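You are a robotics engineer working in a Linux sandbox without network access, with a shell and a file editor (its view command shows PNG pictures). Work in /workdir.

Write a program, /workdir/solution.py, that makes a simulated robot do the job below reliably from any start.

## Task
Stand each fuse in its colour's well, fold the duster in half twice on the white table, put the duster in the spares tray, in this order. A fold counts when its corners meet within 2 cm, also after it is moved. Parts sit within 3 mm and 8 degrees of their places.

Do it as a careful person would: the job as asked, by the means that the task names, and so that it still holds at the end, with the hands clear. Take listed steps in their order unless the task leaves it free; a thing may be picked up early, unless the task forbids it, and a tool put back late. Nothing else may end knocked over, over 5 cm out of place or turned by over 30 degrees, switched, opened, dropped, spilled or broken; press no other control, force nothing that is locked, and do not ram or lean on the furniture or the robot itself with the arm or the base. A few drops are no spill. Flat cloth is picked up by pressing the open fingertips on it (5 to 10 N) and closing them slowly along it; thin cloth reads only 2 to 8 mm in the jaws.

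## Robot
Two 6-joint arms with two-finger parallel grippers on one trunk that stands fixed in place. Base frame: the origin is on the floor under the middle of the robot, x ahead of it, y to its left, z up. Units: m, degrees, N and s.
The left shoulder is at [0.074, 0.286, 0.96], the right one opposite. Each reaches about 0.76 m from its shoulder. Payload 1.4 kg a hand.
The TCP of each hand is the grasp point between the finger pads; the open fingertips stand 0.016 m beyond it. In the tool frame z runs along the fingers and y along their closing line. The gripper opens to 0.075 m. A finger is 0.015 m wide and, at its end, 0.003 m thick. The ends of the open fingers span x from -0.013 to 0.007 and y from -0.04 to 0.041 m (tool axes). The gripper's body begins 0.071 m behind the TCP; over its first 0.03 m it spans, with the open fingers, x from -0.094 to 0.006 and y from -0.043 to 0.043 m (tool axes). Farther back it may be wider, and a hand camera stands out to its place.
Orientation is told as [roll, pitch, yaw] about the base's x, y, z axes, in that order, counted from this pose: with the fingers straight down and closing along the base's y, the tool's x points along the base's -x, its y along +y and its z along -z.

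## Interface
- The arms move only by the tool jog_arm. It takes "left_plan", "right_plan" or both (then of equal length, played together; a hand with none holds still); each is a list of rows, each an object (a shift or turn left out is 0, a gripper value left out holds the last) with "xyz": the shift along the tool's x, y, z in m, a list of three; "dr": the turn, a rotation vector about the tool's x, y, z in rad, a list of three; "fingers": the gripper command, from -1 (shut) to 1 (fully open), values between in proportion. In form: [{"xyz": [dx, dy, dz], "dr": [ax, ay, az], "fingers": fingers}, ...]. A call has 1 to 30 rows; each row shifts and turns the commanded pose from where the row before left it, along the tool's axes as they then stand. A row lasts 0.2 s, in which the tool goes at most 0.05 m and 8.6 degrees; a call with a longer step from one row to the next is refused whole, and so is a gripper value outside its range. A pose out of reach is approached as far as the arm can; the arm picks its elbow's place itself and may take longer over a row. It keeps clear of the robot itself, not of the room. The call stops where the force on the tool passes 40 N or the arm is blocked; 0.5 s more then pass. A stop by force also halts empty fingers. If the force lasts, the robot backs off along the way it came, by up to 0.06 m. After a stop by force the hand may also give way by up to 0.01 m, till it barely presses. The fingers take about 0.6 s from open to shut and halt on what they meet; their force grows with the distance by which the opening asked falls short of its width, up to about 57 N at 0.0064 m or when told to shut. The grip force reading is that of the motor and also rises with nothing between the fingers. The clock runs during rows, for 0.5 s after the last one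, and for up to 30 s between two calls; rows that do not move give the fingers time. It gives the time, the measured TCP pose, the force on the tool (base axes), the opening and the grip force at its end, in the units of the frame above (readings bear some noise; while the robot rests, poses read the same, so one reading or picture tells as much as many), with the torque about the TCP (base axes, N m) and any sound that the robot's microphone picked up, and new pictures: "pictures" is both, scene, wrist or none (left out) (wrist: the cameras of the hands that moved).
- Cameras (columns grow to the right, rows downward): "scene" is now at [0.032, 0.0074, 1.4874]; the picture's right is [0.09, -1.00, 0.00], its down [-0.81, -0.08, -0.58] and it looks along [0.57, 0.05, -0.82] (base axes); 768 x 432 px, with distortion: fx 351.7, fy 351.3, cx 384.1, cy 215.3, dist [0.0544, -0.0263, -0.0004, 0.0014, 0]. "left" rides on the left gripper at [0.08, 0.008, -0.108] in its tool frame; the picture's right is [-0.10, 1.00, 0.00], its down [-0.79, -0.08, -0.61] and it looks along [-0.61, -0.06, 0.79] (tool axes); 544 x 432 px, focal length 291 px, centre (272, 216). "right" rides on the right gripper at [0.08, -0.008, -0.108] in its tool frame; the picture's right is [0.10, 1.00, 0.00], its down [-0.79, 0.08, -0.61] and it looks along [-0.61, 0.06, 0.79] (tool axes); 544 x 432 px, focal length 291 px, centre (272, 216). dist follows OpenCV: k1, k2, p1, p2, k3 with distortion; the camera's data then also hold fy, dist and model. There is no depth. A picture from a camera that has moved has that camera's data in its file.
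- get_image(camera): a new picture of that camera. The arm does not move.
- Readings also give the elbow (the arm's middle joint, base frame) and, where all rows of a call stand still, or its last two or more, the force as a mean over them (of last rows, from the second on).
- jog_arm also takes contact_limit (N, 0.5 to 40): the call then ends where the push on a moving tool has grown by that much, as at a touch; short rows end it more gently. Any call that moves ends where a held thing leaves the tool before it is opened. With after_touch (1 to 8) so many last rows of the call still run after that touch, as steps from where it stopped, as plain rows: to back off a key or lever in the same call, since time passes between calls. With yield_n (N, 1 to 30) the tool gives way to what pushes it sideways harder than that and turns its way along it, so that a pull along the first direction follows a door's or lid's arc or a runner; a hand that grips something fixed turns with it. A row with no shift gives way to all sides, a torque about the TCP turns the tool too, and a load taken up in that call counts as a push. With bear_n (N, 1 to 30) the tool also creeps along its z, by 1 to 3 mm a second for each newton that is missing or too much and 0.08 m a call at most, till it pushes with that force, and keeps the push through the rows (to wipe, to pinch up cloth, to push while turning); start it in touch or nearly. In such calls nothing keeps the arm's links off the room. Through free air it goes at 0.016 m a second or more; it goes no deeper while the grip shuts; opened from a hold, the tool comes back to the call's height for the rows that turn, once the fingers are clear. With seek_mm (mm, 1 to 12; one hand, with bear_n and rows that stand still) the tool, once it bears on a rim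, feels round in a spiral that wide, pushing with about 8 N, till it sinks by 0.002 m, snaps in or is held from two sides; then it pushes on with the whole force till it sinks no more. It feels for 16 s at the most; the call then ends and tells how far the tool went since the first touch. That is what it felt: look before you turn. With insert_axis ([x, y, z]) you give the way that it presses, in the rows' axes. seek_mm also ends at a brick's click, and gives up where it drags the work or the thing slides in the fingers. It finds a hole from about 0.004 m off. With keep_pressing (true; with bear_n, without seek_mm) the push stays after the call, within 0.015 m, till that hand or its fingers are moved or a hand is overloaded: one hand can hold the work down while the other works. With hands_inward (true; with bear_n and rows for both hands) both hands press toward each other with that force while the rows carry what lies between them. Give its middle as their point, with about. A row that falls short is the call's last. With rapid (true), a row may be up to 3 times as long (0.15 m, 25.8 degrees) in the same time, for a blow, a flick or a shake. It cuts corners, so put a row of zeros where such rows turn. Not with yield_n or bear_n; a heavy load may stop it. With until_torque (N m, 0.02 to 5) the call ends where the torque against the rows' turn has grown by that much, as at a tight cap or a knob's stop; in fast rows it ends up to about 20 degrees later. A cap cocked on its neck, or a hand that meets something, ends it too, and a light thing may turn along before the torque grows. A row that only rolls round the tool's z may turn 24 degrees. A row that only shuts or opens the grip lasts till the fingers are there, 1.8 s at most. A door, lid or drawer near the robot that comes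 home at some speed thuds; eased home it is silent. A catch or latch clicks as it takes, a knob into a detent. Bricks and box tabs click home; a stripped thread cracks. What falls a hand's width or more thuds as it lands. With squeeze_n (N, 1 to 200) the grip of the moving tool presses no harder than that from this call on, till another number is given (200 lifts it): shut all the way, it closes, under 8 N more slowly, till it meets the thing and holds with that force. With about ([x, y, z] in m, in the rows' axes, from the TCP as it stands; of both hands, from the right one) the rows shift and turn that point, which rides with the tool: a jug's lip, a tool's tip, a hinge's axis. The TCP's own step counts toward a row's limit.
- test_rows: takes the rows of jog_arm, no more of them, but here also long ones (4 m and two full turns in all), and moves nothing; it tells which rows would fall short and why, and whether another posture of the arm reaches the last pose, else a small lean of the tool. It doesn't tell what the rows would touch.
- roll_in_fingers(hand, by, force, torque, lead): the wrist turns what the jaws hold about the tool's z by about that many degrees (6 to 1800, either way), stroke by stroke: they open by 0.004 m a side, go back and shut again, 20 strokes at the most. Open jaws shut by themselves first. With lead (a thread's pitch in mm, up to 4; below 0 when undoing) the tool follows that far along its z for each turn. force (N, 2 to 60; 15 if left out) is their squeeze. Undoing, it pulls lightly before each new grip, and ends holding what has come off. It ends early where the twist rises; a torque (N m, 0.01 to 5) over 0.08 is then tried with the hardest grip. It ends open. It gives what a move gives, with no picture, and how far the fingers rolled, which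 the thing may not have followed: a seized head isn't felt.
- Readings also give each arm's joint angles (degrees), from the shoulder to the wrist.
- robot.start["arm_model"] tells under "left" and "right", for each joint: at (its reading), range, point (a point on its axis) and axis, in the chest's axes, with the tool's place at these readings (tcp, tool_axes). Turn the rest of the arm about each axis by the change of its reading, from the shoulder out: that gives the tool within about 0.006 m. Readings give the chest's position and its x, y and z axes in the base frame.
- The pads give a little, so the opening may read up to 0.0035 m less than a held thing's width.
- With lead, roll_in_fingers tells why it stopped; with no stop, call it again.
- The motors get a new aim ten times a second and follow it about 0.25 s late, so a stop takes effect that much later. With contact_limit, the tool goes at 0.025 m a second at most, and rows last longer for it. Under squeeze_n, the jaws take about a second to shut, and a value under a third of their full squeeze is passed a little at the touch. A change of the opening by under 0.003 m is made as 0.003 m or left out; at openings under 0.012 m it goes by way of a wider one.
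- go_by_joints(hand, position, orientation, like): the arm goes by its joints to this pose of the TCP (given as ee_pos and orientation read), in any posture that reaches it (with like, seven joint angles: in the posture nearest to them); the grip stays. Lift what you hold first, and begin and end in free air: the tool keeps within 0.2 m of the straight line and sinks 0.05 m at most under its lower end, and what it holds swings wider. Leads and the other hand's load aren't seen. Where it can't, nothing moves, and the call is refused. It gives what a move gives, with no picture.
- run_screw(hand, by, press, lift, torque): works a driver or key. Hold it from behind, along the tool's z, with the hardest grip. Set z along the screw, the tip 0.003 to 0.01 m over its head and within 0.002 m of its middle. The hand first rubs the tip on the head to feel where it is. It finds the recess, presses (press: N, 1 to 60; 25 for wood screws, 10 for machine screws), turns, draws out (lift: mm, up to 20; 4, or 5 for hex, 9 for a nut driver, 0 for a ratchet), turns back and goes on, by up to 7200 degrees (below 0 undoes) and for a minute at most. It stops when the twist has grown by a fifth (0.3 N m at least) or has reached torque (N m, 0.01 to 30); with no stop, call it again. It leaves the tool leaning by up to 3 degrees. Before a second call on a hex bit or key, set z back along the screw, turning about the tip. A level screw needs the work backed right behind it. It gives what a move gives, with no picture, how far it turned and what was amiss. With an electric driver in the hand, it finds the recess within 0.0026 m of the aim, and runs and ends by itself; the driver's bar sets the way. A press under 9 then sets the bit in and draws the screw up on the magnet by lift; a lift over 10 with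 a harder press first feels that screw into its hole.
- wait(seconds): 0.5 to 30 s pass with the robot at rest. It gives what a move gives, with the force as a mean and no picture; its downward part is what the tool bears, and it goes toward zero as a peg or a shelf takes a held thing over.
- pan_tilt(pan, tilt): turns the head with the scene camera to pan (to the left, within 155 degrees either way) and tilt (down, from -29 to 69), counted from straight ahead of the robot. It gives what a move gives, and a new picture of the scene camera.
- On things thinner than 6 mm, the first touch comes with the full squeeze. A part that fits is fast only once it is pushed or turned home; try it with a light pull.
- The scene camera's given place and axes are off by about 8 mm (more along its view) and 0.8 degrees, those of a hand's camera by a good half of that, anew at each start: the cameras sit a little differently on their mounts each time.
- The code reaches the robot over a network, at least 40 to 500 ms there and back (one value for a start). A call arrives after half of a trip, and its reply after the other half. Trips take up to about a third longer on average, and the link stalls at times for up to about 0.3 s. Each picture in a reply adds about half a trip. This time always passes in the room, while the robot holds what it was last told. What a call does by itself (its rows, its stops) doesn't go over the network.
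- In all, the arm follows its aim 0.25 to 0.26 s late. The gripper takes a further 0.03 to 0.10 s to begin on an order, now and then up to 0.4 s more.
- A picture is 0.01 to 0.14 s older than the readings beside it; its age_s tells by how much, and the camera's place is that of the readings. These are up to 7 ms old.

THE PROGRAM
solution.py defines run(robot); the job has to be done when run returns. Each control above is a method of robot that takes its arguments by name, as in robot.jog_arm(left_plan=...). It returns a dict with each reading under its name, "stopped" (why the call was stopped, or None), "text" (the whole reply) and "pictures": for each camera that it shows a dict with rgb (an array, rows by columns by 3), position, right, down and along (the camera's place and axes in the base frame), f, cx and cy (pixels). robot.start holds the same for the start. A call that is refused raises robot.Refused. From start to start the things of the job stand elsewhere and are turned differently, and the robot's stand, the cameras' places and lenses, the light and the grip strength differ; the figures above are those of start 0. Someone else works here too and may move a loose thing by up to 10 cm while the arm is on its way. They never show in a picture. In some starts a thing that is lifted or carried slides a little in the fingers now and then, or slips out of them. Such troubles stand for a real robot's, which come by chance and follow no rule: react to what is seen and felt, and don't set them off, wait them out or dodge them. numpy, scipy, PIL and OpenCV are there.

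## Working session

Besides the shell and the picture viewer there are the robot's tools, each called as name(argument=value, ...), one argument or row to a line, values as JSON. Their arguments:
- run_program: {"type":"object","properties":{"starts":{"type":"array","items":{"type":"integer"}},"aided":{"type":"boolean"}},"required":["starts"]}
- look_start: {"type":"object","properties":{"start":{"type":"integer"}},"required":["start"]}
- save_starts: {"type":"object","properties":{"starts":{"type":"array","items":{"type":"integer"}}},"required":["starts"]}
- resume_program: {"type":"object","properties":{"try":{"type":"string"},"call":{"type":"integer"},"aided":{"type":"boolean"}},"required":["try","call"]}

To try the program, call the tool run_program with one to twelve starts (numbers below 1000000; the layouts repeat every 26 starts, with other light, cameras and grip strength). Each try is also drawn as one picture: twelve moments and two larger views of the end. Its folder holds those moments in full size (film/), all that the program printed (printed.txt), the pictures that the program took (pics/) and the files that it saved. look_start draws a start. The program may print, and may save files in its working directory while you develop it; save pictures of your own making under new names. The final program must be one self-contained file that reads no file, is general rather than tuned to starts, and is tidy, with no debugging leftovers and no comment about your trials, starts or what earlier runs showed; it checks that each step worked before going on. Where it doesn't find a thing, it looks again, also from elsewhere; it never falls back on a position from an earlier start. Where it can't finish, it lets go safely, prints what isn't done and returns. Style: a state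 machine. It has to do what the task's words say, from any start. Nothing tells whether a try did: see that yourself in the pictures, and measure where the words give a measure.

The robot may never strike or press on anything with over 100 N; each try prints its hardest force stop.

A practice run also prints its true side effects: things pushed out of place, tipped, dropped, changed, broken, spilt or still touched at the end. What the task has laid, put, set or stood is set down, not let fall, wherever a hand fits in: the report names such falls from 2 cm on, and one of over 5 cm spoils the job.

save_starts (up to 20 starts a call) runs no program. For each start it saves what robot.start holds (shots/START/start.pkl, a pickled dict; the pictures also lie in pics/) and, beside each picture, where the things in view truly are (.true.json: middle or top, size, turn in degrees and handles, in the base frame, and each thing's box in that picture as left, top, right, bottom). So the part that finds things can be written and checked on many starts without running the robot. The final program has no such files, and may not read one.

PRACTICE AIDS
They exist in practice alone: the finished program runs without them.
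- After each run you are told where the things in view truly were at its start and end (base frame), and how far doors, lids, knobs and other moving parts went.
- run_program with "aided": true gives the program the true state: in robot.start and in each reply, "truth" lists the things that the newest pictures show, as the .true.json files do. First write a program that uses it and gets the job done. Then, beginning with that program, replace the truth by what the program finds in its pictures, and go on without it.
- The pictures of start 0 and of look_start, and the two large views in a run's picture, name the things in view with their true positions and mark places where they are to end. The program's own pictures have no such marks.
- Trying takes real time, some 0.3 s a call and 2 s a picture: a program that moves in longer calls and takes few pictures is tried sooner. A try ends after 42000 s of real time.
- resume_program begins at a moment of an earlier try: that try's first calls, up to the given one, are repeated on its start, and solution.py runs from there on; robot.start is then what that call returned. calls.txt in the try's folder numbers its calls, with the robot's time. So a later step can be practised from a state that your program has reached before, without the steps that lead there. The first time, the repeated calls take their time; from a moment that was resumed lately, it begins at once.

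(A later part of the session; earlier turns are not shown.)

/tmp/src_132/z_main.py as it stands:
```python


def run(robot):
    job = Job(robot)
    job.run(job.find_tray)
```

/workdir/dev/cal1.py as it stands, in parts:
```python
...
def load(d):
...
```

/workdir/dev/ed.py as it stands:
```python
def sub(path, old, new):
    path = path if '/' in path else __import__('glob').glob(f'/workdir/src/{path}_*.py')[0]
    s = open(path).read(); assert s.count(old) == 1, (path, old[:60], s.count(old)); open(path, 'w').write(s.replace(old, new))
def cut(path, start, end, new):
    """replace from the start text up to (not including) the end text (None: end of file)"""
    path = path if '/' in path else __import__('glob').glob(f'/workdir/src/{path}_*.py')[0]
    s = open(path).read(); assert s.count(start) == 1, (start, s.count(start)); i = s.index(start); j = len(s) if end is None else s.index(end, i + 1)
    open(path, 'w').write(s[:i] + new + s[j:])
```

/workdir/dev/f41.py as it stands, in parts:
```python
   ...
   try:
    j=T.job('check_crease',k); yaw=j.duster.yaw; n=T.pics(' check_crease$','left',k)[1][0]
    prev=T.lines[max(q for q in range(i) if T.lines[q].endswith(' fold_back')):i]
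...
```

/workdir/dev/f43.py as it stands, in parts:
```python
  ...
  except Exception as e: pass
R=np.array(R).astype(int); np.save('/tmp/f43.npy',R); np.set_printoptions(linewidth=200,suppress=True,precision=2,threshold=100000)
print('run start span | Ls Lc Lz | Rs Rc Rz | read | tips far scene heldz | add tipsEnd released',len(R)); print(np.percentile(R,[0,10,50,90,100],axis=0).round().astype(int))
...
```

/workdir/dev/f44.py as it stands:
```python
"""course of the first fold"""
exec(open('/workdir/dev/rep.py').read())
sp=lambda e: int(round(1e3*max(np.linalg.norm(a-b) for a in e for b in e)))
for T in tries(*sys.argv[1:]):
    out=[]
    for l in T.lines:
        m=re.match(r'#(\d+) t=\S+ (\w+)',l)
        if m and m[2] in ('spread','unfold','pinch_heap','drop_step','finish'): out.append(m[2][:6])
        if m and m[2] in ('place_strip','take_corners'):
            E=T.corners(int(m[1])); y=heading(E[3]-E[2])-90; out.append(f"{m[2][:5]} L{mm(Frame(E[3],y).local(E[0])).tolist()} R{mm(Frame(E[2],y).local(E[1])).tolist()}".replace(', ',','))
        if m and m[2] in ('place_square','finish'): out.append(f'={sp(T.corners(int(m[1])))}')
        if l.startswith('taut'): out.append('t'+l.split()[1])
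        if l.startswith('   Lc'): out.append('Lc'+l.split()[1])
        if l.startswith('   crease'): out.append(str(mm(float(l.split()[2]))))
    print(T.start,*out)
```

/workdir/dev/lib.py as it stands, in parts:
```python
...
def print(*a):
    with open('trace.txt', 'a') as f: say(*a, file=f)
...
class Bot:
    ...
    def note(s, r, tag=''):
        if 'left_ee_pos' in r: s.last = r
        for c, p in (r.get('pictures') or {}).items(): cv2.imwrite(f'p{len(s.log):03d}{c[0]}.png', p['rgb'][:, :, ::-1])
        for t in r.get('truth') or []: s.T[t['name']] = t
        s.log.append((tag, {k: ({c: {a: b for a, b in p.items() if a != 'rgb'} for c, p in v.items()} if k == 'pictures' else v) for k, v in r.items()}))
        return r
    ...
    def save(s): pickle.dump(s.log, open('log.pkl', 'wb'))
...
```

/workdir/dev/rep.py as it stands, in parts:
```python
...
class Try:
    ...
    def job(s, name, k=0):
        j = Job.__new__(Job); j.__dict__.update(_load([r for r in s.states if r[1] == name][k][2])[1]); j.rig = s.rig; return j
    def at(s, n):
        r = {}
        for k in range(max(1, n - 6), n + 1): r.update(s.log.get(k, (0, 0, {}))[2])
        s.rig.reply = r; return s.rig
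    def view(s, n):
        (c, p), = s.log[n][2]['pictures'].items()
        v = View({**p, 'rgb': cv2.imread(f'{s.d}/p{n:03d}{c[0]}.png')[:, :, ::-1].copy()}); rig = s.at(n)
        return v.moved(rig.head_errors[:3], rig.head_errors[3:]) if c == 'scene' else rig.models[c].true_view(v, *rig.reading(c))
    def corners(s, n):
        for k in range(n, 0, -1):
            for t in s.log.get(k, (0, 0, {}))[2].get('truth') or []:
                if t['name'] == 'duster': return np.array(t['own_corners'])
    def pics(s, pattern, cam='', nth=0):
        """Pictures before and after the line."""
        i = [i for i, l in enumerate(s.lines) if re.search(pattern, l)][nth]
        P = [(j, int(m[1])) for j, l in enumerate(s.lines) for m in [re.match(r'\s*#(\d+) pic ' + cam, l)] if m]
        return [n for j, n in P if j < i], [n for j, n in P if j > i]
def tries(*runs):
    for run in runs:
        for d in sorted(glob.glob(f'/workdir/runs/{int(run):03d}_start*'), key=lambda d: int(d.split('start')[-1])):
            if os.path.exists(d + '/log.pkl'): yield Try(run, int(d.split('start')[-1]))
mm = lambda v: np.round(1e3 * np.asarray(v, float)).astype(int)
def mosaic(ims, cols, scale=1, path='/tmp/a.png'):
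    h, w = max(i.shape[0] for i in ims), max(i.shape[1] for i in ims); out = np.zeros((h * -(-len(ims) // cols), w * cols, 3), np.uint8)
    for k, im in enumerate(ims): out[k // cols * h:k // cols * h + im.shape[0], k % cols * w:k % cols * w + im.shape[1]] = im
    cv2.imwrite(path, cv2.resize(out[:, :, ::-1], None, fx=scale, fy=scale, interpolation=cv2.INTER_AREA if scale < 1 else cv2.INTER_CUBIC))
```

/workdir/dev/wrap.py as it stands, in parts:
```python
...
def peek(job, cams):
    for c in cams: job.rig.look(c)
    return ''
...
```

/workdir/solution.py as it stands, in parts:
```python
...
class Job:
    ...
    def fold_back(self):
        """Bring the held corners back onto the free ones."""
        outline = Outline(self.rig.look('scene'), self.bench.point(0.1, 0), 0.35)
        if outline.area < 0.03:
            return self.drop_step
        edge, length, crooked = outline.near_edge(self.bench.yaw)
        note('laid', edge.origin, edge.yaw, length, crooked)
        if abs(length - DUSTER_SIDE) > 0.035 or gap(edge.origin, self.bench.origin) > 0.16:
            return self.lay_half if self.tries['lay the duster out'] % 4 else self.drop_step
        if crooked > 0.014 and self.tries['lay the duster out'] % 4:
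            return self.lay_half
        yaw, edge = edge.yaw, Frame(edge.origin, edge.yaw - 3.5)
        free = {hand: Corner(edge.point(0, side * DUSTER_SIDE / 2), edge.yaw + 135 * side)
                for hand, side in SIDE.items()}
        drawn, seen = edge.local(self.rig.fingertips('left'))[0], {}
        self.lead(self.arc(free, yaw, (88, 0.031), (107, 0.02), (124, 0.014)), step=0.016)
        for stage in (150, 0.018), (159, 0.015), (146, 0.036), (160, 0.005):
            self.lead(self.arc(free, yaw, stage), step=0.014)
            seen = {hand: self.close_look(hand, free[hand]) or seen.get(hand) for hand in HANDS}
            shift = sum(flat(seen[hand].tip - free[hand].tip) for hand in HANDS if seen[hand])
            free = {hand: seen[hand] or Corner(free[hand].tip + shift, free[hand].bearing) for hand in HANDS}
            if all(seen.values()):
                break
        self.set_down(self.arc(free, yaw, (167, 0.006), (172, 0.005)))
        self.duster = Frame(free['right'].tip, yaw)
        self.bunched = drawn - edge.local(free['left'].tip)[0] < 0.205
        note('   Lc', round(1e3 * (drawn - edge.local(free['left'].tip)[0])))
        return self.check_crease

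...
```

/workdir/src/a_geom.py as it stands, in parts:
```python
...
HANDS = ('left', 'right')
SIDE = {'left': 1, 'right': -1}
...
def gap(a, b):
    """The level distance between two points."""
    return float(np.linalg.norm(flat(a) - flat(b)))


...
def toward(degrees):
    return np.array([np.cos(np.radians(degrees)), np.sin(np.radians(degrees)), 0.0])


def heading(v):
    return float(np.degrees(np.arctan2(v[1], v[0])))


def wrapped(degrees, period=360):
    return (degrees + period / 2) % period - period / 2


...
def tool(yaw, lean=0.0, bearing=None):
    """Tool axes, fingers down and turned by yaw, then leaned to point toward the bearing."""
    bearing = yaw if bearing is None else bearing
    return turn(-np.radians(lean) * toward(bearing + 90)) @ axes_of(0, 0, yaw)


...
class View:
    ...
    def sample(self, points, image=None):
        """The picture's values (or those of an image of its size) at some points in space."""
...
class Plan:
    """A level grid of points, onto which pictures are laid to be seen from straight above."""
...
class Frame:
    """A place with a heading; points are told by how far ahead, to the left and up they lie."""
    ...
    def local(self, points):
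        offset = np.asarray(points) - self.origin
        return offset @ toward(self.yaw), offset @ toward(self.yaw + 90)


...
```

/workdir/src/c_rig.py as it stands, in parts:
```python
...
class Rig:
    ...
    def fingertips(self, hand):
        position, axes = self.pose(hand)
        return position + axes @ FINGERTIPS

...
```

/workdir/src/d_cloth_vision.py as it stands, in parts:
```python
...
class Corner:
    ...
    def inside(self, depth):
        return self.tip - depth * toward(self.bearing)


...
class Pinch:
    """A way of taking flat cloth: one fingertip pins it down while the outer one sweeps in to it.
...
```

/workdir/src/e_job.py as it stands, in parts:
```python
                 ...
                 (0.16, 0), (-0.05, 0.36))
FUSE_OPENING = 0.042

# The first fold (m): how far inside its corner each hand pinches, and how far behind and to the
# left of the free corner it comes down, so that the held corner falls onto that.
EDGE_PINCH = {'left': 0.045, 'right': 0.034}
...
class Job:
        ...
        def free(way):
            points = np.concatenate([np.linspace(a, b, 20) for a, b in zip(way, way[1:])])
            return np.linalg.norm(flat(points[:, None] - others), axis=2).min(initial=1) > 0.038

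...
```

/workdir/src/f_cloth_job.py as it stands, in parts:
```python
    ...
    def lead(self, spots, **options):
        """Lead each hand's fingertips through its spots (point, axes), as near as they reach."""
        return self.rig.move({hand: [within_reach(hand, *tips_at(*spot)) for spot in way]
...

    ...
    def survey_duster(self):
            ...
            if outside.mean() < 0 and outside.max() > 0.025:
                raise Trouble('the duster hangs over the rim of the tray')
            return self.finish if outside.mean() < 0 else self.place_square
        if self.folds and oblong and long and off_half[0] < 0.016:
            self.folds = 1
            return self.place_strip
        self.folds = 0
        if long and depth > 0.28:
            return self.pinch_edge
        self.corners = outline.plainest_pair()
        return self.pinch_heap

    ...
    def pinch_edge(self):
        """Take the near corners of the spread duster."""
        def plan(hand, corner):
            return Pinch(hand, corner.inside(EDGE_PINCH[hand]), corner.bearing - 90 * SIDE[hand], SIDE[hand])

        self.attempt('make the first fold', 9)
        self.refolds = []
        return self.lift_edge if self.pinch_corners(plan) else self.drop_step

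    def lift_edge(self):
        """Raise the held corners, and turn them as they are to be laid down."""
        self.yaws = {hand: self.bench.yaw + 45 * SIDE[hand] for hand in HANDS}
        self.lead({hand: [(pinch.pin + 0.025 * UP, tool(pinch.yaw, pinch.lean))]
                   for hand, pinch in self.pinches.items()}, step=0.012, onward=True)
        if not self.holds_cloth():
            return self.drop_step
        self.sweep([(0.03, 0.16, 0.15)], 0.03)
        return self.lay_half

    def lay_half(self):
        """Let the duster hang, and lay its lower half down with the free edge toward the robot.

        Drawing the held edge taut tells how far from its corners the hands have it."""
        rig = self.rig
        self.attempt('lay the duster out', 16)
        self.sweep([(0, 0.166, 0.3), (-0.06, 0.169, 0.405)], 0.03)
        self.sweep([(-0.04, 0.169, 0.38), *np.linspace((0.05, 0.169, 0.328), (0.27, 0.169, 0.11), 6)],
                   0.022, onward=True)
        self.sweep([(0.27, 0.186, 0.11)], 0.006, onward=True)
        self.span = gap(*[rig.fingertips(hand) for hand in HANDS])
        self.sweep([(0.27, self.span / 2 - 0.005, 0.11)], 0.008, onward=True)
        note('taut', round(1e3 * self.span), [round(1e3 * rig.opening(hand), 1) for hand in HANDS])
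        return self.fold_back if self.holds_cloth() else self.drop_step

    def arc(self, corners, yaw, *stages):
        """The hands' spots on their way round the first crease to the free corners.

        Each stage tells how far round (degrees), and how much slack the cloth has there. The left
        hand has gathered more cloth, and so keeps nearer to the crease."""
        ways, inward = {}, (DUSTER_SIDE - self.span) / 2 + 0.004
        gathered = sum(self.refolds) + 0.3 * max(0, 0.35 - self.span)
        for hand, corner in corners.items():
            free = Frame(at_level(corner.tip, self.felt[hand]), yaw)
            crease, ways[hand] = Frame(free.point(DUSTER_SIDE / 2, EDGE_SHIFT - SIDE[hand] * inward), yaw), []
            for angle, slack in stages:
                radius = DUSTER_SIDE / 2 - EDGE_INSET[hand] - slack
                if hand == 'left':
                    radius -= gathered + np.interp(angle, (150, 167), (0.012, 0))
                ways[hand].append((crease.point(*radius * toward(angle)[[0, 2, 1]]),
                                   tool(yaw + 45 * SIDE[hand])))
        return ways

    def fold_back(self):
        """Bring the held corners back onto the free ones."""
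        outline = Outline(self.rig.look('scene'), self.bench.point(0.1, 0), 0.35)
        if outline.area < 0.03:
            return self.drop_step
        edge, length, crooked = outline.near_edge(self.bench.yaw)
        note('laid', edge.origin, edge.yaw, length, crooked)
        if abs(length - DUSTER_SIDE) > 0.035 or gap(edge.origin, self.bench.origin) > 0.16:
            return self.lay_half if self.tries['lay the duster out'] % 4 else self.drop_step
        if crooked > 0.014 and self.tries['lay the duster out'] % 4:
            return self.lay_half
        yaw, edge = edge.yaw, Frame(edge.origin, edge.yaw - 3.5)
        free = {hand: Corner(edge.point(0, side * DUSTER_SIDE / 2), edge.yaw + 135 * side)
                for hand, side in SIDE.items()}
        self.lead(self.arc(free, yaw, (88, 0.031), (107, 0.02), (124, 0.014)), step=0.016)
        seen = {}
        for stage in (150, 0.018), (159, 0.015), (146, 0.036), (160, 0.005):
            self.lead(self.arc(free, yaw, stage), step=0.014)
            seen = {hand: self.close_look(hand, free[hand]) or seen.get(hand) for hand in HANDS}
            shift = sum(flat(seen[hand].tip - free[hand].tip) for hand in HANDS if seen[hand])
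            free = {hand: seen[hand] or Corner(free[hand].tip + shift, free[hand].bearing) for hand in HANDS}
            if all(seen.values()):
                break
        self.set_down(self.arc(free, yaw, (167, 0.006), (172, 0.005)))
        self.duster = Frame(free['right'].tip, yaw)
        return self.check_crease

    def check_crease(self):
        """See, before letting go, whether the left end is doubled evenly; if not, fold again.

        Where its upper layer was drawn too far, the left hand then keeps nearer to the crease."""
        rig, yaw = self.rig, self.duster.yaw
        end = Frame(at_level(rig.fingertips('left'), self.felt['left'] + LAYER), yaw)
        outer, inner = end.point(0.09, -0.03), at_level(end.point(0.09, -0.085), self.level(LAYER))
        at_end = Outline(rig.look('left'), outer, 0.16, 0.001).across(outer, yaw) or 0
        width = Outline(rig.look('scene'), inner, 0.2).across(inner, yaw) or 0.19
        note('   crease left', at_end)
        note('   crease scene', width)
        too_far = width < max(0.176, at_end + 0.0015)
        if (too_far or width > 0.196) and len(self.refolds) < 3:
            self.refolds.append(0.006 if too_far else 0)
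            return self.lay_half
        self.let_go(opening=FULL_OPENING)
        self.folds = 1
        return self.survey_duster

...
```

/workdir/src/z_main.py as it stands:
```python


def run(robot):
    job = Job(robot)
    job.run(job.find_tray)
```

```bash
cd /workdir && cat > dev/f45.py <<'E'
"""what goes with the mode"""
exec(open('/workdir/dev/rep.py').read())
R43=np.load('/tmp/f43.npy'); R=[]
for r in R43:
  try:
    T=Try(r[0],r[1])
    if sum(s[1]=='lift_edge' for s in T.states)!=1: continue
    call=lambda name: int([s for s in T.states if s[1]==name][0][0])
    j=T.job('lift_edge'); p=j.pinches['left']; C=T.corners(call('pinch_edge')); y=heading(C[0]-C[1])-90
    row=[r[0],r[1],r[4],r[2],*mm(Frame(C[0],y).local(p.pin)),mm(C[0][2]-.74),round(wrapped(p.yaw-45-y)),p.lean,round(y-j.bench.yaw),*mm(j.bench.local(C[0])),mm(gap(C[0],C[3])),mm(gap(C[0],C[1])),mm(j.bench.origin[0]),mm(j.felt['left']-.74)]
    n=call('fold_back'); rig=T.at(n); C=T.corners(n+1); t=rig.fingertips('left'); row+=[*mm(Frame(t,j.bench.yaw).local(C[0])),mm(C[0][2]-t[2]),*mm(j.bench.local(C[3])),*mm(j.bench.local(C[2]))]
    R.append(row)
  except Exception as e: print(r[:2],repr(e))
R=np.array(R).astype(int); np.save('/tmp/f45.npy',R)
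names='Lc span pinx piny z0 dyaw lean yaw c0x c0y g03 g01 bx felt hx hy hz c3x c3y c2x c2y'.split()
S=R[R[:,2]<200]; L=R[R[:,2]>215]
for k,nm in enumerate(names): print(f'{nm:5} r={np.corrcoef(R[:,2],R[:,2+k])[0,1]:5.2f} short',np.percentile(S[:,2+k],[10,50,90]).round(),'long',np.percentile(L[:,2+k],[10,50,90]).round())
E
python dev/f45.py
```

```text
Lc    r= 1.00 short [171. 183. 195.] long [222. 234. 247.]
span  r= 0.20 short [333. 339. 348.] long [337. 342. 348.]
pinx  r= 0.05 short [15. 28. 37.] long [12. 28. 40.]
piny  r= 0.08 short [-45. -36. -26.] long [-44. -35. -26.]
z0    r=-0.11 short [1. 2. 4.] long [2. 2. 3.]
dyaw  r= 0.02 short [-11.  -6.  -3.] long [-9. -6. -4.]
lean  r=  nan short [0. 0. 0.] long [0. 0. 0.]
yaw   r= 0.33 short [-3.  2. 10.] long [ 0.  6. 12.]
c0x   r=-0.12 short [-11.   9.  42.] long [-15.   8.  30.]
c0y   r=-0.37 short [189. 215. 241.] long [180. 198. 217.]
g03   r= 0.10 short [339. 370. 373.] long [359. 370. 373.]
g01   r= 0.13 short [367. 369. 372.] long [368. 370. 371.]
bx    r=-0.16 short [300. 300. 300.] long [300. 300. 300.]
felt  r= 0.19 short [-4. -1.  2.] long [-2.  1.  3.]
hx    r= 0.14 short [-7.  4. 16.] long [ 1.  8. 19.]
hy    r=-0.08 short [-2.  8. 26.] long [-3.  8. 23.]
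hz    r=-0.01 short [ 6. 23. 30.] long [10. 20. 24.]
c3x   r=-0.83 short [ 67.  87. 108.] long [18. 32. 52.]
c3y   r=-0.55 short [184. 203. 220.] long [158. 183. 192.]
c2x   r=-0.57 short [33. 56. 78.] long [ 5. 22. 49.]
c2y   r=-0.62 short [-176. -160. -141.] long [-203. -184. -175.]
numpy/lib/_function_base_impl.py:3065: RuntimeWarning: invalid value encountered in divide
  c /= stddev[:, None]
numpy/lib/_function_base_impl.py:3066: RuntimeWarning: invalid value encountered in divide
  c /= stddev[None, :]
```

```bash
cd /workdir && PYTHONPATH=dev python - <<'E'
from ed import *
sub('f', """        self.lead(self.arc(free, yaw, (88, 0.031), (107, 0.02), (124, 0.014)), step=0.016)
        seen = {}
""", """        drawn, seen = edge.local(self.rig.fingertips('left'))[0], {}
        self.lead(self.arc(free, yaw, (88, 0.031), (107, 0.02), (124, 0.014)), step=0.016)
""")
sub('f', """        self.duster = Frame(free['right'].tip, yaw)
        return self.check_crease
""", """        self.duster = Frame(free['right'].tip, yaw)
        note('   Lc', round(1e3 * (drawn - edge.local(free['left'].tip)[0])))
        return self.check_crease
""")
sub('f', "and len(self.refolds) < 3:", "and len(self.refolds) < REFOLDS:")
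sub('f', """            return Pinch(hand, corner.inside(EDGE_PINCH[hand]), corner.bearing - 90 * SIDE[hand], SIDE[hand])
""", """            bearing = corner.bearing + EDGE_TURN[hand]
            pin = corner.inside(0.012) - (EDGE_PINCH[hand] - 0.012) * toward(bearing)
            return Pinch(hand, pin, bearing - 90 * SIDE[hand], SIDE[hand])
""")
sub('f', """        self.yaws = {hand: self.bench.yaw + 45 * SIDE[hand] for hand in HANDS}
""", """        self.yaws = {hand: self.bench.yaw + 45 * SIDE[hand] + EDGE_TURN[hand] for hand in HANDS}
        note('   pinched', peek(self, ['left']))
""")
sub('f', "tool(yaw + 45 * SIDE[hand])))", "tool(yaw + 45 * SIDE[hand] + EDGE_TURN[hand])))")
sub('e', "FUSE_OPENING = 0.042\n", "FUSE_OPENING = 0.042\nREFOLDS = 0\nEDGE_TURN = {'left': -20, 'right': 0}\n")
E
python dev/build.py extra=w1 stop=place_strip && V=0 python dev/mock.py 3 c 2>&1 | tail -3
```

```text
2142 lines
Not done: stand the fuses in their wells; fold the duster twice; put the duster in the tray
time 3.9740726947784424
```

run_program(
  starts=[1352,1356,1372,1362,1458,1359,1367,1354,1383,1287,2036,1551],
  aided=true,
)

```text
start 1352: the program ran to its end; ended at 178 s after 86 calls; force stops 0; side effects: none; picture: runs/133_start1352/film.png
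truly, at the start (base frame, m): green spare fuse middle [0.397, -0.263, 0.769], turned -96.0 degrees; red spare fuse middle [0.496, -0.064, 0.769], turned -45.0 degrees; blue spare fuse middle [0.402, -0.377, 0.769], turned -85.0 degrees; yellow spare fuse middle [0.382, -0.162, 0.769], turned -106.0 degrees; white spare fuse middle [0.405, -0.336, 0.769], turned -78.0 degrees; duster middle [0.502, 0.25, 0.762], its own corners [[0.434, 0.33, 0.741], [0.428, 0.2, 0.768], [0.493, 0.147, 0.741], [0.597, 0.379, 0.741]], 29% lying open; white table top [0.581, 0.05, 0.74], turned -77.0 degrees; spares tray top [0.642, -0.243, 0.744], turned -77.0 degrees; spares tray middle [0.612, -0.25, 0.755], turned -77.0 degrees
truly, at the end (base frame, m): green spare fuse middle [0.397, -0.263, 0.769], turned -96.0 degrees; red spare fuse middle [0.496, -0.064, 0.769], turned -45.0 degrees; blue spare fuse middle [0.402, -0.377, 0.769], turned -85.0 degrees; yellow spare fuse middle [0.382, -0.162, 0.769], turned -106.0 degrees; white spare fuse middle [0.405, -0.336, 0.769], turned -78.0 degrees; duster middle [0.47, 0.177, 0.742], its own corners [[0.42, 0.363, 0.749], [0.357, 0.008, 0.75], [0.35, 0.006, 0.741], [0.412, 0.37, 0.741]], 51% lying open; white table top [0.581, 0.05, 0.74], turned -77.0 degrees; spares tray top [0.642, -0.243, 0.744], turned -77.0 degrees; spares tray middle [0.612, -0.25, 0.755], turned -77.0 degrees
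Not done: stand the fuses in their wells; fold the duster twice; put the duster in the tray

start 1356: the program ran to its end; ended at 163 s after 82 calls; force stops 0; side effects: none; picture: runs/133_start1356/film.png
truly, at the start (base frame, m): green spare fuse middle [0.323, -0.283, 0.769], turned -110.0 degrees; red spare fuse middle [0.284, -0.19, 0.769], turned -66.0 degrees; blue spare fuse middle [0.373, -0.461, 0.769], turned -56.0 degrees; yellow spare fuse middle [0.292, -0.111, 0.769], turned -104.0 degrees; white spare fuse middle [0.33, -0.337, 0.769], turned -80.0 degrees; duster middle [0.428, 0.215, 0.762], its own corners [[0.36, 0.296, 0.741], [0.353, 0.166, 0.768], [0.418, 0.112, 0.741], [0.524, 0.343, 0.741]], 29% lying open; white table top [0.504, 0.014, 0.74], turned -78.0 degrees; spares tray top [0.563, -0.28, 0.744], turned -78.0 degrees; spares tray middle [0.532, -0.286, 0.755], turned -78.0 degrees
truly, at the end (base frame, m): green spare fuse middle [0.323, -0.283, 0.769], turned -110.0 degrees; red spare fuse middle [0.284, -0.19, 0.769], turned -66.0 degrees; blue spare fuse middle [0.373, -0.461, 0.769], turned -56.0 degrees; yellow spare fuse middle [0.292, -0.111, 0.769], turned -104.0 degrees; white spare fuse middle [0.33, -0.337, 0.769], turned -80.0 degrees; duster middle [0.514, 0.23, 0.744], its own corners [[0.504, 0.419, 0.749], [0.394, 0.079, 0.748], [0.392, 0.063, 0.741], [0.474, 0.419, 0.741]], 46% lying open; white table top [0.504, 0.014, 0.74], turned -78.0 degrees; spares tray top [0.563, -0.28, 0.744], turned -78.0 degrees; spares tray middle [0.532, -0.286, 0.755], turned -78.0 degrees
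Not done: stand the fuses in their wells; fold the duster twice; put the duster in the tray

start 1372: the program ran to its end; ended at 173 s after 82 calls; force stops 0; side effects: none; picture: runs/133_start1372/film.png
truly, at the start (base frame, m): green spare fuse middle [0.308, -0.295, 0.769], turned -72.0 degrees; red spare fuse middle [0.418, -0.094, 0.769], turned -107.0 degrees; blue spare fuse middle [0.345, -0.399, 0.769], turned -73.0 degrees; yellow spare fuse middle [0.317, -0.187, 0.769], turned -72.0 degrees; white spare fuse middle [0.325, -0.34, 0.769], turned -91.0 degrees; duster middle [0.437, 0.219, 0.762], its own corners [[0.37, 0.3, 0.741], [0.363, 0.17, 0.768], [0.428, 0.116, 0.741], [0.533, 0.347, 0.741]], 29% lying open; white table top [0.515, 0.019, 0.74], turned -78.0 degrees; spares tray top [0.575, -0.275, 0.744], turned -78.0 degrees; spares tray middle [0.545, -0.281, 0.755], turned -78.0 degrees
truly, at the end (base frame, m): green spare fuse middle [0.308, -0.295, 0.769], turned -72.0 degrees; red spare fuse middle [0.418, -0.094, 0.769], turned -107.0 degrees; blue spare fuse middle [0.345, -0.399, 0.769], turned -73.0 degrees; yellow spare fuse middle [0.317, -0.187, 0.769], turned -72.0 degrees; white spare fuse middle [0.325, -0.34, 0.769], turned -91.0 degrees; duster middle [0.443, 0.223, 0.742], its own corners [[0.384, 0.417, 0.746], [0.333, 0.051, 0.75], [0.33, 0.046, 0.741], [0.374, 0.409, 0.741]], 51% lying open; white table top [0.515, 0.019, 0.74], turned -78.0 degrees; spares tray top [0.575, -0.275, 0.744], turned -78.0 degrees; spares tray middle [0.545, -0.281, 0.755], turned -78.0 degrees
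Not done: stand the fuses in their wells; fold the duster twice; put the duster in the tray

start 1362: the program ran to its end; ended at 170 s after 82 calls; force stops 0; side effects: none; picture: runs/133_start1362/film.png
truly, at the start (base frame, m): green spare fuse middle [0.333, -0.297, 0.769], turned -60.0 degrees; red spare fuse middle [0.296, -0.118, 0.769], turned -77.0 degrees; blue spare fuse middle [0.362, -0.415, 0.769], turned -109.0 degrees; yellow spare fuse middle [0.31, -0.249, 0.769], turned -71.0 degrees; white spare fuse middle [0.34, -0.364, 0.769], turned -54.0 degrees; duster middle [0.413, 0.233, 0.762], its own corners [[0.342, 0.309, 0.741], [0.342, 0.179, 0.768], [0.41, 0.129, 0.741], [0.502, 0.366, 0.741]], 29% lying open; white table top [0.501, 0.037, 0.74], turned -75.0 degrees; spares tray top [0.577, -0.254, 0.744], turned -75.0 degrees; spares tray middle [0.547, -0.262, 0.755], turned -75.0 degrees
truly, at the end (base frame, m): green spare fuse middle [0.333, -0.297, 0.769], turned -60.0 degrees; red spare fuse middle [0.296, -0.118, 0.769], turned -77.0 degrees; blue spare fuse middle [0.362, -0.415, 0.769], turned -109.0 degrees; yellow spare fuse middle [0.31, -0.249, 0.769], turned -71.0 degrees; white spare fuse middle [0.34, -0.364, 0.769], turned -54.0 degrees; duster middle [0.456, 0.204, 0.742], its own corners [[0.411, 0.391, 0.749], [0.351, 0.035, 0.753], [0.348, 0.024, 0.741], [0.391, 0.386, 0.759]], 51% lying open; white table top [0.501, 0.037, 0.74], turned -75.0 degrees; spares tray top [0.577, -0.254, 0.744], turned -75.0 degrees; spares tray middle [0.547, -0.262, 0.755], turned -75.0 degrees
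Not done: stand the fuses in their wells; fold the duster twice; put the duster in the tray

start 1458: the program ran to its end; ended at 148 s after 86 calls; force stops 0; side effects: none; picture: runs/133_start1458/film.png
truly, at the start (base frame, m): green spare fuse middle [0.388, -0.235, 0.769], turned -63.0 degrees; red spare fuse middle [0.471, -0.045, 0.769], turned -35.0 degrees; blue spare fuse middle [0.535, -0.426, 0.769], turned -95.0 degrees; yellow spare fuse middle [0.379, -0.176, 0.769], turned -88.0 degrees; white spare fuse middle [0.423, -0.347, 0.769], turned -59.0 degrees; duster middle [0.492, 0.272, 0.762], its own corners [[0.421, 0.349, 0.741], [0.42, 0.219, 0.768], [0.487, 0.169, 0.741], [0.581, 0.404, 0.741]], 29% lying open; white table top [0.579, 0.076, 0.74], turned -75.0 degrees; spares tray top [0.653, -0.215, 0.744], turned -75.0 degrees; spares tray middle [0.623, -0.223, 0.755], turned -75.0 degrees
truly, at the end (base frame, m): green spare fuse middle [0.388, -0.235, 0.769], turned -63.0 degrees; red spare fuse middle [0.471, -0.045, 0.769], turned -35.0 degrees; blue spare fuse middle [0.535, -0.426, 0.769], turned -95.0 degrees; yellow spare fuse middle [0.379, -0.176, 0.769], turned -88.0 degrees; white spare fuse middle [0.423, -0.347, 0.769], turned -59.0 degrees; duster middle [0.442, 0.152, 0.742], its own corners [[0.374, 0.331, 0.753], [0.345, -0.023, 0.752], [0.341, -0.03, 0.741], [0.369, 0.334, 0.752]], 51% lying open; white table top [0.579, 0.076, 0.74], turned -75.0 degrees; spares tray top [0.653, -0.215, 0.744], turned -75.0 degrees; spares tray middle [0.623, -0.223, 0.755], turned -75.0 degrees
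Not done: stand the fuses in their wells; fold the duster twice; put the duster in the tray

start 1359: the program ran to its end; ended at 202 s after 96 calls; force stops 0; side effects: none; picture: runs/133_start1359/film.png
truly, at the start (base frame, m): green spare fuse middle [0.346, -0.268, 0.769], turned -77.0 degrees; red spare fuse middle [0.345, -0.072, 0.769], turned -89.0 degrees; blue spare fuse middle [0.474, -0.442, 0.769], turned -98.0 degrees; yellow spare fuse middle [0.299, -0.18, 0.769], turned -73.0 degrees; white spare fuse middle [0.337, -0.315, 0.769], turned -67.0 degrees; duster middle [0.425, 0.256, 0.762], its own corners [[0.354, 0.333, 0.741], [0.354, 0.203, 0.768], [0.421, 0.153, 0.741], [0.514, 0.389, 0.741]], 29% lying open; white table top [0.513, 0.06, 0.74], turned -75.0 degrees; spares tray top [0.589, -0.23, 0.744], turned -75.0 degrees; spares tray middle [0.559, -0.238, 0.755], turned -75.0 degrees
truly, at the end (base frame, m): green spare fuse middle [0.346, -0.268, 0.769], turned -77.0 degrees; red spare fuse middle [0.345, -0.072, 0.769], turned -89.0 degrees; blue spare fuse middle [0.474, -0.442, 0.769], turned -98.0 degrees; yellow spare fuse middle [0.299, -0.18, 0.769], turned -73.0 degrees; white spare fuse middle [0.337, -0.315, 0.769], turned -67.0 degrees; duster middle [0.473, 0.24, 0.742], its own corners [[0.437, 0.429, 0.752], [0.351, 0.079, 0.749], [0.35, 0.069, 0.741], [0.414, 0.433, 0.741]], 51% lying open; white table top [0.513, 0.06, 0.74], turned -75.0 degrees; spares tray top [0.589, -0.23, 0.744], turned -75.0 degrees; spares tray middle [0.559, -0.238, 0.755], turned -75.0 degrees
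Not done: stand the fuses in their wells; fold the duster twice; put the duster in the tray

start 1367: the program ran to its end; ended at 163 s after 83 calls; force stops 0; side effects: none; picture: runs/133_start1367/film.png
truly, at the start (base frame, m): green spare fuse middle [0.32, -0.288, 0.769], turned -56.0 degrees; red spare fuse middle [0.3, -0.082, 0.769], turned -102.0 degrees; blue spare fuse middle [0.361, -0.422, 0.769], turned -104.0 degrees; yellow spare fuse middle [0.318, -0.231, 0.769], turned -62.0 degrees; white spare fuse middle [0.347, -0.367, 0.769], turned -88.0 degrees; duster middle [0.415, 0.23, 0.762], its own corners [[0.344, 0.307, 0.741], [0.344, 0.177, 0.768], [0.411, 0.127, 0.741], [0.504, 0.363, 0.741]], 29% lying open; white table top [0.503, 0.034, 0.74], turned -75.0 degrees; spares tray top [0.578, -0.256, 0.744], turned -75.0 degrees; spares tray middle [0.548, -0.264, 0.755], turned -75.0 degrees
truly, at the end (base frame, m): green spare fuse middle [0.32, -0.288, 0.769], turned -56.0 degrees; red spare fuse middle [0.3, -0.082, 0.769], turned -102.0 degrees; blue spare fuse middle [0.361, -0.422, 0.769], turned -104.0 degrees; yellow spare fuse middle [0.318, -0.231, 0.769], turned -62.0 degrees; white spare fuse middle [0.347, -0.367, 0.769], turned -88.0 degrees; duster middle [0.463, 0.217, 0.742], its own corners [[0.436, 0.407, 0.75], [0.34, 0.058, 0.752], [0.336, 0.049, 0.741], [0.41, 0.408, 0.741]], 51% lying open; white table top [0.503, 0.034, 0.74], turned -75.0 degrees; spares tray top [0.578, -0.256, 0.744], turned -75.0 degrees; spares tray middle [0.548, -0.264, 0.755], turned -75.0 degrees
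Not done: stand the fuses in their wells; fold the duster twice; put the duster in the tray

start 1354: the program ran to its end; ended at 189 s after 90 calls; force stops 0; side effects: none; picture: runs/133_start1354/film.png
truly, at the start (base frame, m): green spare fuse middle [0.388, -0.235, 0.769], turned -63.0 degrees; red spare fuse middle [0.471, -0.045, 0.769], turned -35.0 degrees; blue spare fuse middle [0.535, -0.426, 0.769], turned -95.0 degrees; yellow spare fuse middle [0.379, -0.176, 0.769], turned -88.0 degrees; white spare fuse middle [0.423, -0.347, 0.769], turned -59.0 degrees; duster middle [0.492, 0.272, 0.762], its own corners [[0.421, 0.349, 0.741], [0.42, 0.219, 0.768], [0.487, 0.169, 0.741], [0.581, 0.404, 0.741]], 29% lying open; white table top [0.579, 0.076, 0.74], turned -75.0 degrees; spares tray top [0.653, -0.215, 0.744], turned -75.0 degrees; spares tray middle [0.623, -0.223, 0.755], turned -75.0 degrees
truly, at the end (base frame, m): green spare fuse middle [0.388, -0.235, 0.769], turned -63.0 degrees; red spare fuse middle [0.471, -0.045, 0.769], turned -35.0 degrees; blue spare fuse middle [0.535, -0.426, 0.769], turned -95.0 degrees; yellow spare fuse middle [0.379, -0.176, 0.769], turned -88.0 degrees; white spare fuse middle [0.423, -0.347, 0.769], turned -59.0 degrees; duster middle [0.485, 0.199, 0.742], its own corners [[0.414, 0.365, 0.744], [0.381, 0.028, 0.752], [0.379, 0.019, 0.741], [0.408, 0.384, 0.741]], 51% lying open; white table top [0.579, 0.076, 0.74], turned -75.0 degrees; spares tray top [0.653, -0.215, 0.744], turned -75.0 degrees; spares tray middle [0.623, -0.223, 0.755], turned -75.0 degrees
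Not done: stand the fuses in their wells; fold the duster twice; put the duster in the tray

start 1383: the program ran to its end; ended at 148 s after 83 calls; force stops 0; side effects: none; picture: runs/133_start1383/film.png
truly, at the start (base frame, m): green spare fuse middle [0.278, -0.343, 0.769], turned -86.0 degrees; red spare fuse middle [0.401, -0.155, 0.769], turned -119.0 degrees; blue spare fuse middle [0.302, -0.462, 0.769], turned -82.0 degrees; yellow spare fuse middle [0.286, -0.249, 0.769], turned -69.0 degrees; white spare fuse middle [0.277, -0.414, 0.769], turned -82.0 degrees; duster middle [0.454, 0.16, 0.762], its own corners [[0.396, 0.248, 0.741], [0.374, 0.119, 0.768], [0.433, 0.059, 0.741], [0.563, 0.277, 0.741]], 29% lying open; white table top [0.508, -0.048, 0.74], turned -84.0 degrees; spares tray top [0.534, -0.346, 0.744], turned -84.0 degrees; spares tray middle [0.503, -0.35, 0.755], turned -84.0 degrees
truly, at the end (base frame, m): green spare fuse middle [0.278, -0.343, 0.769], turned -86.0 degrees; red spare fuse middle [0.401, -0.155, 0.769], turned -119.0 degrees; blue spare fuse middle [0.302, -0.462, 0.769], turned -82.0 degrees; yellow spare fuse middle [0.286, -0.249, 0.769], turned -69.0 degrees; white spare fuse middle [0.277, -0.414, 0.769], turned -82.0 degrees; duster middle [0.457, 0.22, 0.742], its own corners [[0.419, 0.413, 0.744], [0.342, 0.051, 0.749], [0.343, 0.044, 0.741], [0.391, 0.409, 0.742]], 51% lying open; white table top [0.508, -0.048, 0.74], turned -84.0 degrees; spares tray top [0.534, -0.346, 0.744], turned -84.0 degrees; spares tray middle [0.503, -0.35, 0.755], turned -84.0 degrees
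Not done: stand the fuses in their wells; fold the duster twice; put the duster in the tray

start 1287: the program ran to its end; ended at 193 s after 85 calls; force stops 0; side effects: none; picture: runs/133_start1287/film.png
truly, at the start (base frame, m): green spare fuse middle [0.347, -0.313, 0.769], turned -78.0 degrees; red spare fuse middle [0.381, -0.116, 0.769], turned -55.0 degrees; blue spare fuse middle [0.384, -0.422, 0.769], turned -68.0 degrees; yellow spare fuse middle [0.3, -0.123, 0.769], turned -52.0 degrees; white spare fuse middle [0.33, -0.269, 0.769], turned -44.0 degrees; duster middle [0.439, 0.206, 0.762], its own corners [[0.367, 0.283, 0.741], [0.368, 0.153, 0.768], [0.435, 0.103, 0.741], [0.528, 0.339, 0.741]], 29% lying open; white table top [0.527, 0.011, 0.74], turned -75.0 degrees; spares tray top [0.603, -0.28, 0.744], turned -75.0 degrees; spares tray middle [0.573, -0.288, 0.755], turned -75.0 degrees
truly, at the end (base frame, m): green spare fuse middle [0.347, -0.313, 0.769], turned -78.0 degrees; red spare fuse middle [0.381, -0.116, 0.769], turned -55.0 degrees; blue spare fuse middle [0.384, -0.422, 0.769], turned -68.0 degrees; yellow spare fuse middle [0.3, -0.123, 0.769], turned -52.0 degrees; white spare fuse middle [0.33, -0.269, 0.769], turned -44.0 degrees; duster middle [0.462, 0.181, 0.742], its own corners [[0.428, 0.367, 0.757], [0.353, 0.016, 0.753], [0.351, 0.003, 0.741], [0.399, 0.364, 0.755]], 51% lying open; white table top [0.527, 0.011, 0.74], turned -75.0 degrees; spares tray top [0.603, -0.28, 0.744], turned -75.0 degrees; spares tray middle [0.573, -0.288, 0.755], turned -75.0 degrees
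Not done: stand the fuses in their wells; fold the duster twice; put the duster in the tray

start 2036: the program ran to its end; ended at 162 s after 87 calls; force stops 0; side effects: none; picture: runs/133_start2036/film.png
truly, at the start (base frame, m): green spare fuse middle [0.317, -0.218, 0.769], turned -60.0 degrees; red spare fuse middle [0.285, -0.092, 0.769], turned -85.0 degrees; blue spare fuse middle [0.364, -0.336, 0.769], turned -61.0 degrees; yellow spare fuse middle [0.292, -0.138, 0.769], turned -83.0 degrees; white spare fuse middle [0.337, -0.283, 0.769], turned -91.0 degrees; duster middle [0.402, 0.316, 0.762], its own corners [[0.329, 0.391, 0.741], [0.331, 0.261, 0.768], [0.4, 0.212, 0.741], [0.488, 0.45, 0.741]], 29% lying open; white table top [0.493, 0.121, 0.74], turned -74.0 degrees; spares tray top [0.575, -0.167, 0.744], turned -74.0 degrees; spares tray middle [0.545, -0.176, 0.755], turned -74.0 degrees
truly, at the end (base frame, m): green spare fuse middle [0.317, -0.218, 0.769], turned -60.0 degrees; red spare fuse middle [0.285, -0.092, 0.769], turned -85.0 degrees; blue spare fuse middle [0.364, -0.336, 0.769], turned -61.0 degrees; yellow spare fuse middle [0.292, -0.138, 0.769], turned -83.0 degrees; white spare fuse middle [0.337, -0.283, 0.769], turned -91.0 degrees; duster middle [0.453, 0.196, 0.742], its own corners [[0.37, 0.351, 0.746], [0.369, 0.015, 0.753], [0.366, 0.006, 0.741], [0.359, 0.371, 0.741]], 50% lying open; white table top [0.493, 0.121, 0.74], turned -74.0 degrees; spares tray top [0.575, -0.167, 0.744], turned -74.0 degrees; spares tray middle [0.545, -0.176, 0.755], turned -74.0 degrees
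Not done: stand the fuses in their wells; fold the duster twice; put the duster in the tray

start 1551: the program ran to its end; ended at 169 s after 85 calls; force stops 0; side effects: none; picture: runs/133_start1551/film.png
truly, at the start (base frame, m): green spare fuse middle [0.344, -0.306, 0.769], turned -85.0 degrees; red spare fuse middle [0.368, -0.11, 0.769], turned -98.0 degrees; blue spare fuse middle [0.382, -0.433, 0.769], turned -71.0 degrees; yellow spare fuse middle [0.324, -0.259, 0.769], turned -60.0 degrees; white spare fuse middle [0.365, -0.375, 0.769], turned -80.0 degrees; duster middle [0.441, 0.207, 0.762], its own corners [[0.371, 0.285, 0.741], [0.369, 0.155, 0.768], [0.436, 0.104, 0.741], [0.532, 0.338, 0.741]], 29% lying open; white table top [0.526, 0.01, 0.74], turned -76.0 degrees; spares tray top [0.597, -0.282, 0.744], turned -76.0 degrees; spares tray middle [0.567, -0.29, 0.755], turned -76.0 degrees
truly, at the end (base frame, m): green spare fuse middle [0.344, -0.306, 0.769], turned -85.0 degrees; red spare fuse middle [0.368, -0.11, 0.769], turned -98.0 degrees; blue spare fuse middle [0.382, -0.433, 0.769], turned -71.0 degrees; yellow spare fuse middle [0.324, -0.259, 0.769], turned -60.0 degrees; white spare fuse middle [0.365, -0.375, 0.769], turned -80.0 degrees; duster middle [0.458, 0.227, 0.742], its own corners [[0.405, 0.421, 0.753], [0.346, 0.062, 0.753], [0.343, 0.051, 0.741], [0.394, 0.411, 0.741]], 51% lying open; white table top [0.526, 0.01, 0.74], turned -76.0 degrees; spares tray top [0.597, -0.282, 0.744], turned -76.0 degrees; spares tray middle [0.567, -0.29, 0.755], turned -76.0 degrees
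Not done: stand the fuses in their wells; fold the duster twice; put the duster in the tray
```

```bash
cd /workdir; R=$(ls runs | tail -1 | cut -c1-3); python dev/f44.py $R; cat > dev/f46.py <<'E'
"""left pinch: closed, landed, released"""
exec(open('/workdir/dev/rep.py').read())
ims=[]
for T in tries(*sys.argv[1:]):
    try:
        a=T.pics('   pinched','left')[0][-1]; b=T.pics(' check_crease$','left')[1][0]; c=max(n for n in T.log if 'scene' in (T.log[n][2].get('pictures') or {}))
        row=[T.view(a).rgb[40:300,130:420],T.view(b).rgb[40:300,130:420],T.view(c).sample(Plan([0.43,0.22,0.74],0.23,0.0018).points).astype(np.uint8)]
        row=[np.ascontiguousarray(i) for i in row]; cv2.putText(row[0],f"{T.start} {re.findall(r'Lc (\d+)',T.trace)[0]}",(5,25),0,0.8,(0,0,255),2); ims+=row
    except Exception as e: print(T.start,e)
mosaic(ims,6,0.8)
E
python dev/f46.py $R
```

```text
1287 pinch_ spread t331 Lc187 162 188 place L[28,7] R[0,13]
1352 pinch_ spread t342 Lc165 174 186 place L[9,-6] R[7,3]
1354 pinch_ spread t328 Lc178 171 186 place L[7,-18] R[1,9]
1356 pinch_ spread t322 Lc107 158 169 place L[29,7] R[-2,16]
1359 pinch_ spread t334 t335 Lc168 154 187 place L[23,0] R[-1,10]
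1362 pinch_ spread t329 Lc173 180 188 place L[19,7] R[2,11]
1367 pinch_ spread t331 Lc173 163 187 place L[26,4] R[2,10]
1372 pinch_ spread t340 Lc195 156 189 place L[9,9] R[2,5]
1383 pinch_ spread t339 Lc191 161 186 place L[27,8] R[-2,7]
1458 pinch_ spread t334 Lc218 178 188 place L[5,-3] R[3,7]
1551 pinch_ spread t336 Lc179 175 185 place L[9,11] R[1,11]
2036 pinch_ spread t325 Lc192 176 186 place L[11,-20] R[3,9]
```

View /tmp/a.png

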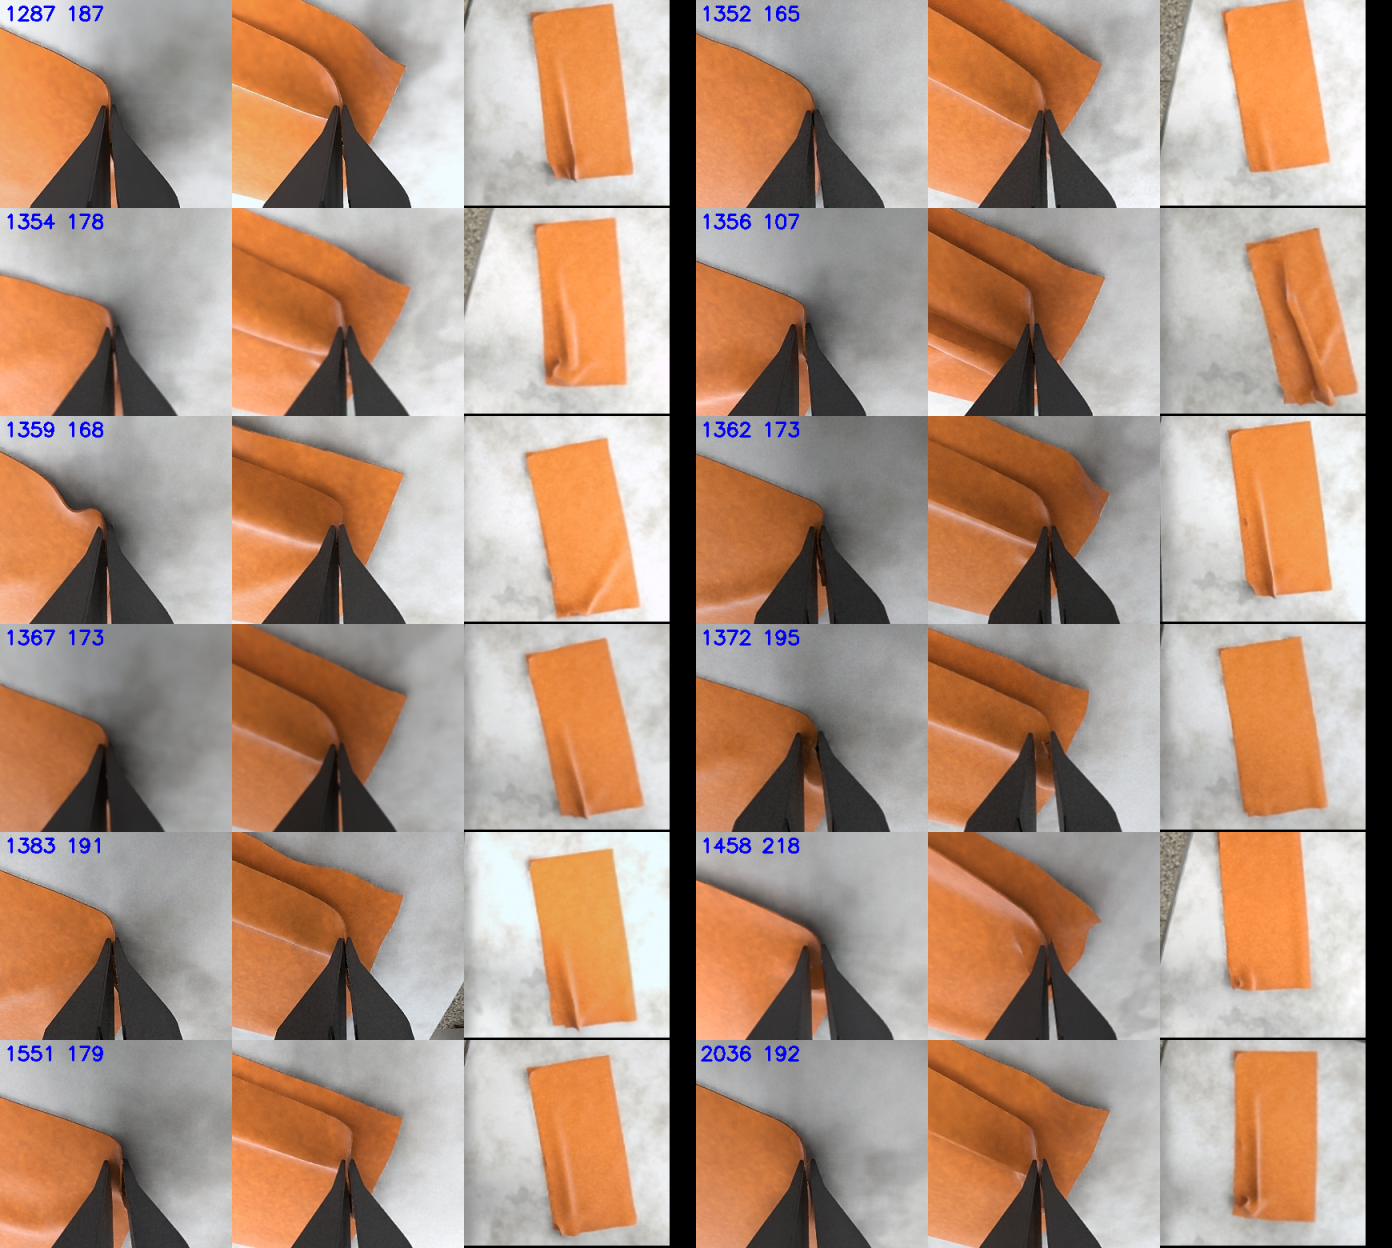

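```bash
cd /workdir && sed -i "s/EDGE_TURN = {'left': -20/EDGE_TURN = {'left': 20/" src/e_job.py && python dev/build.py extra=w1 stop=place_strip
```

```text
2142 lines
```

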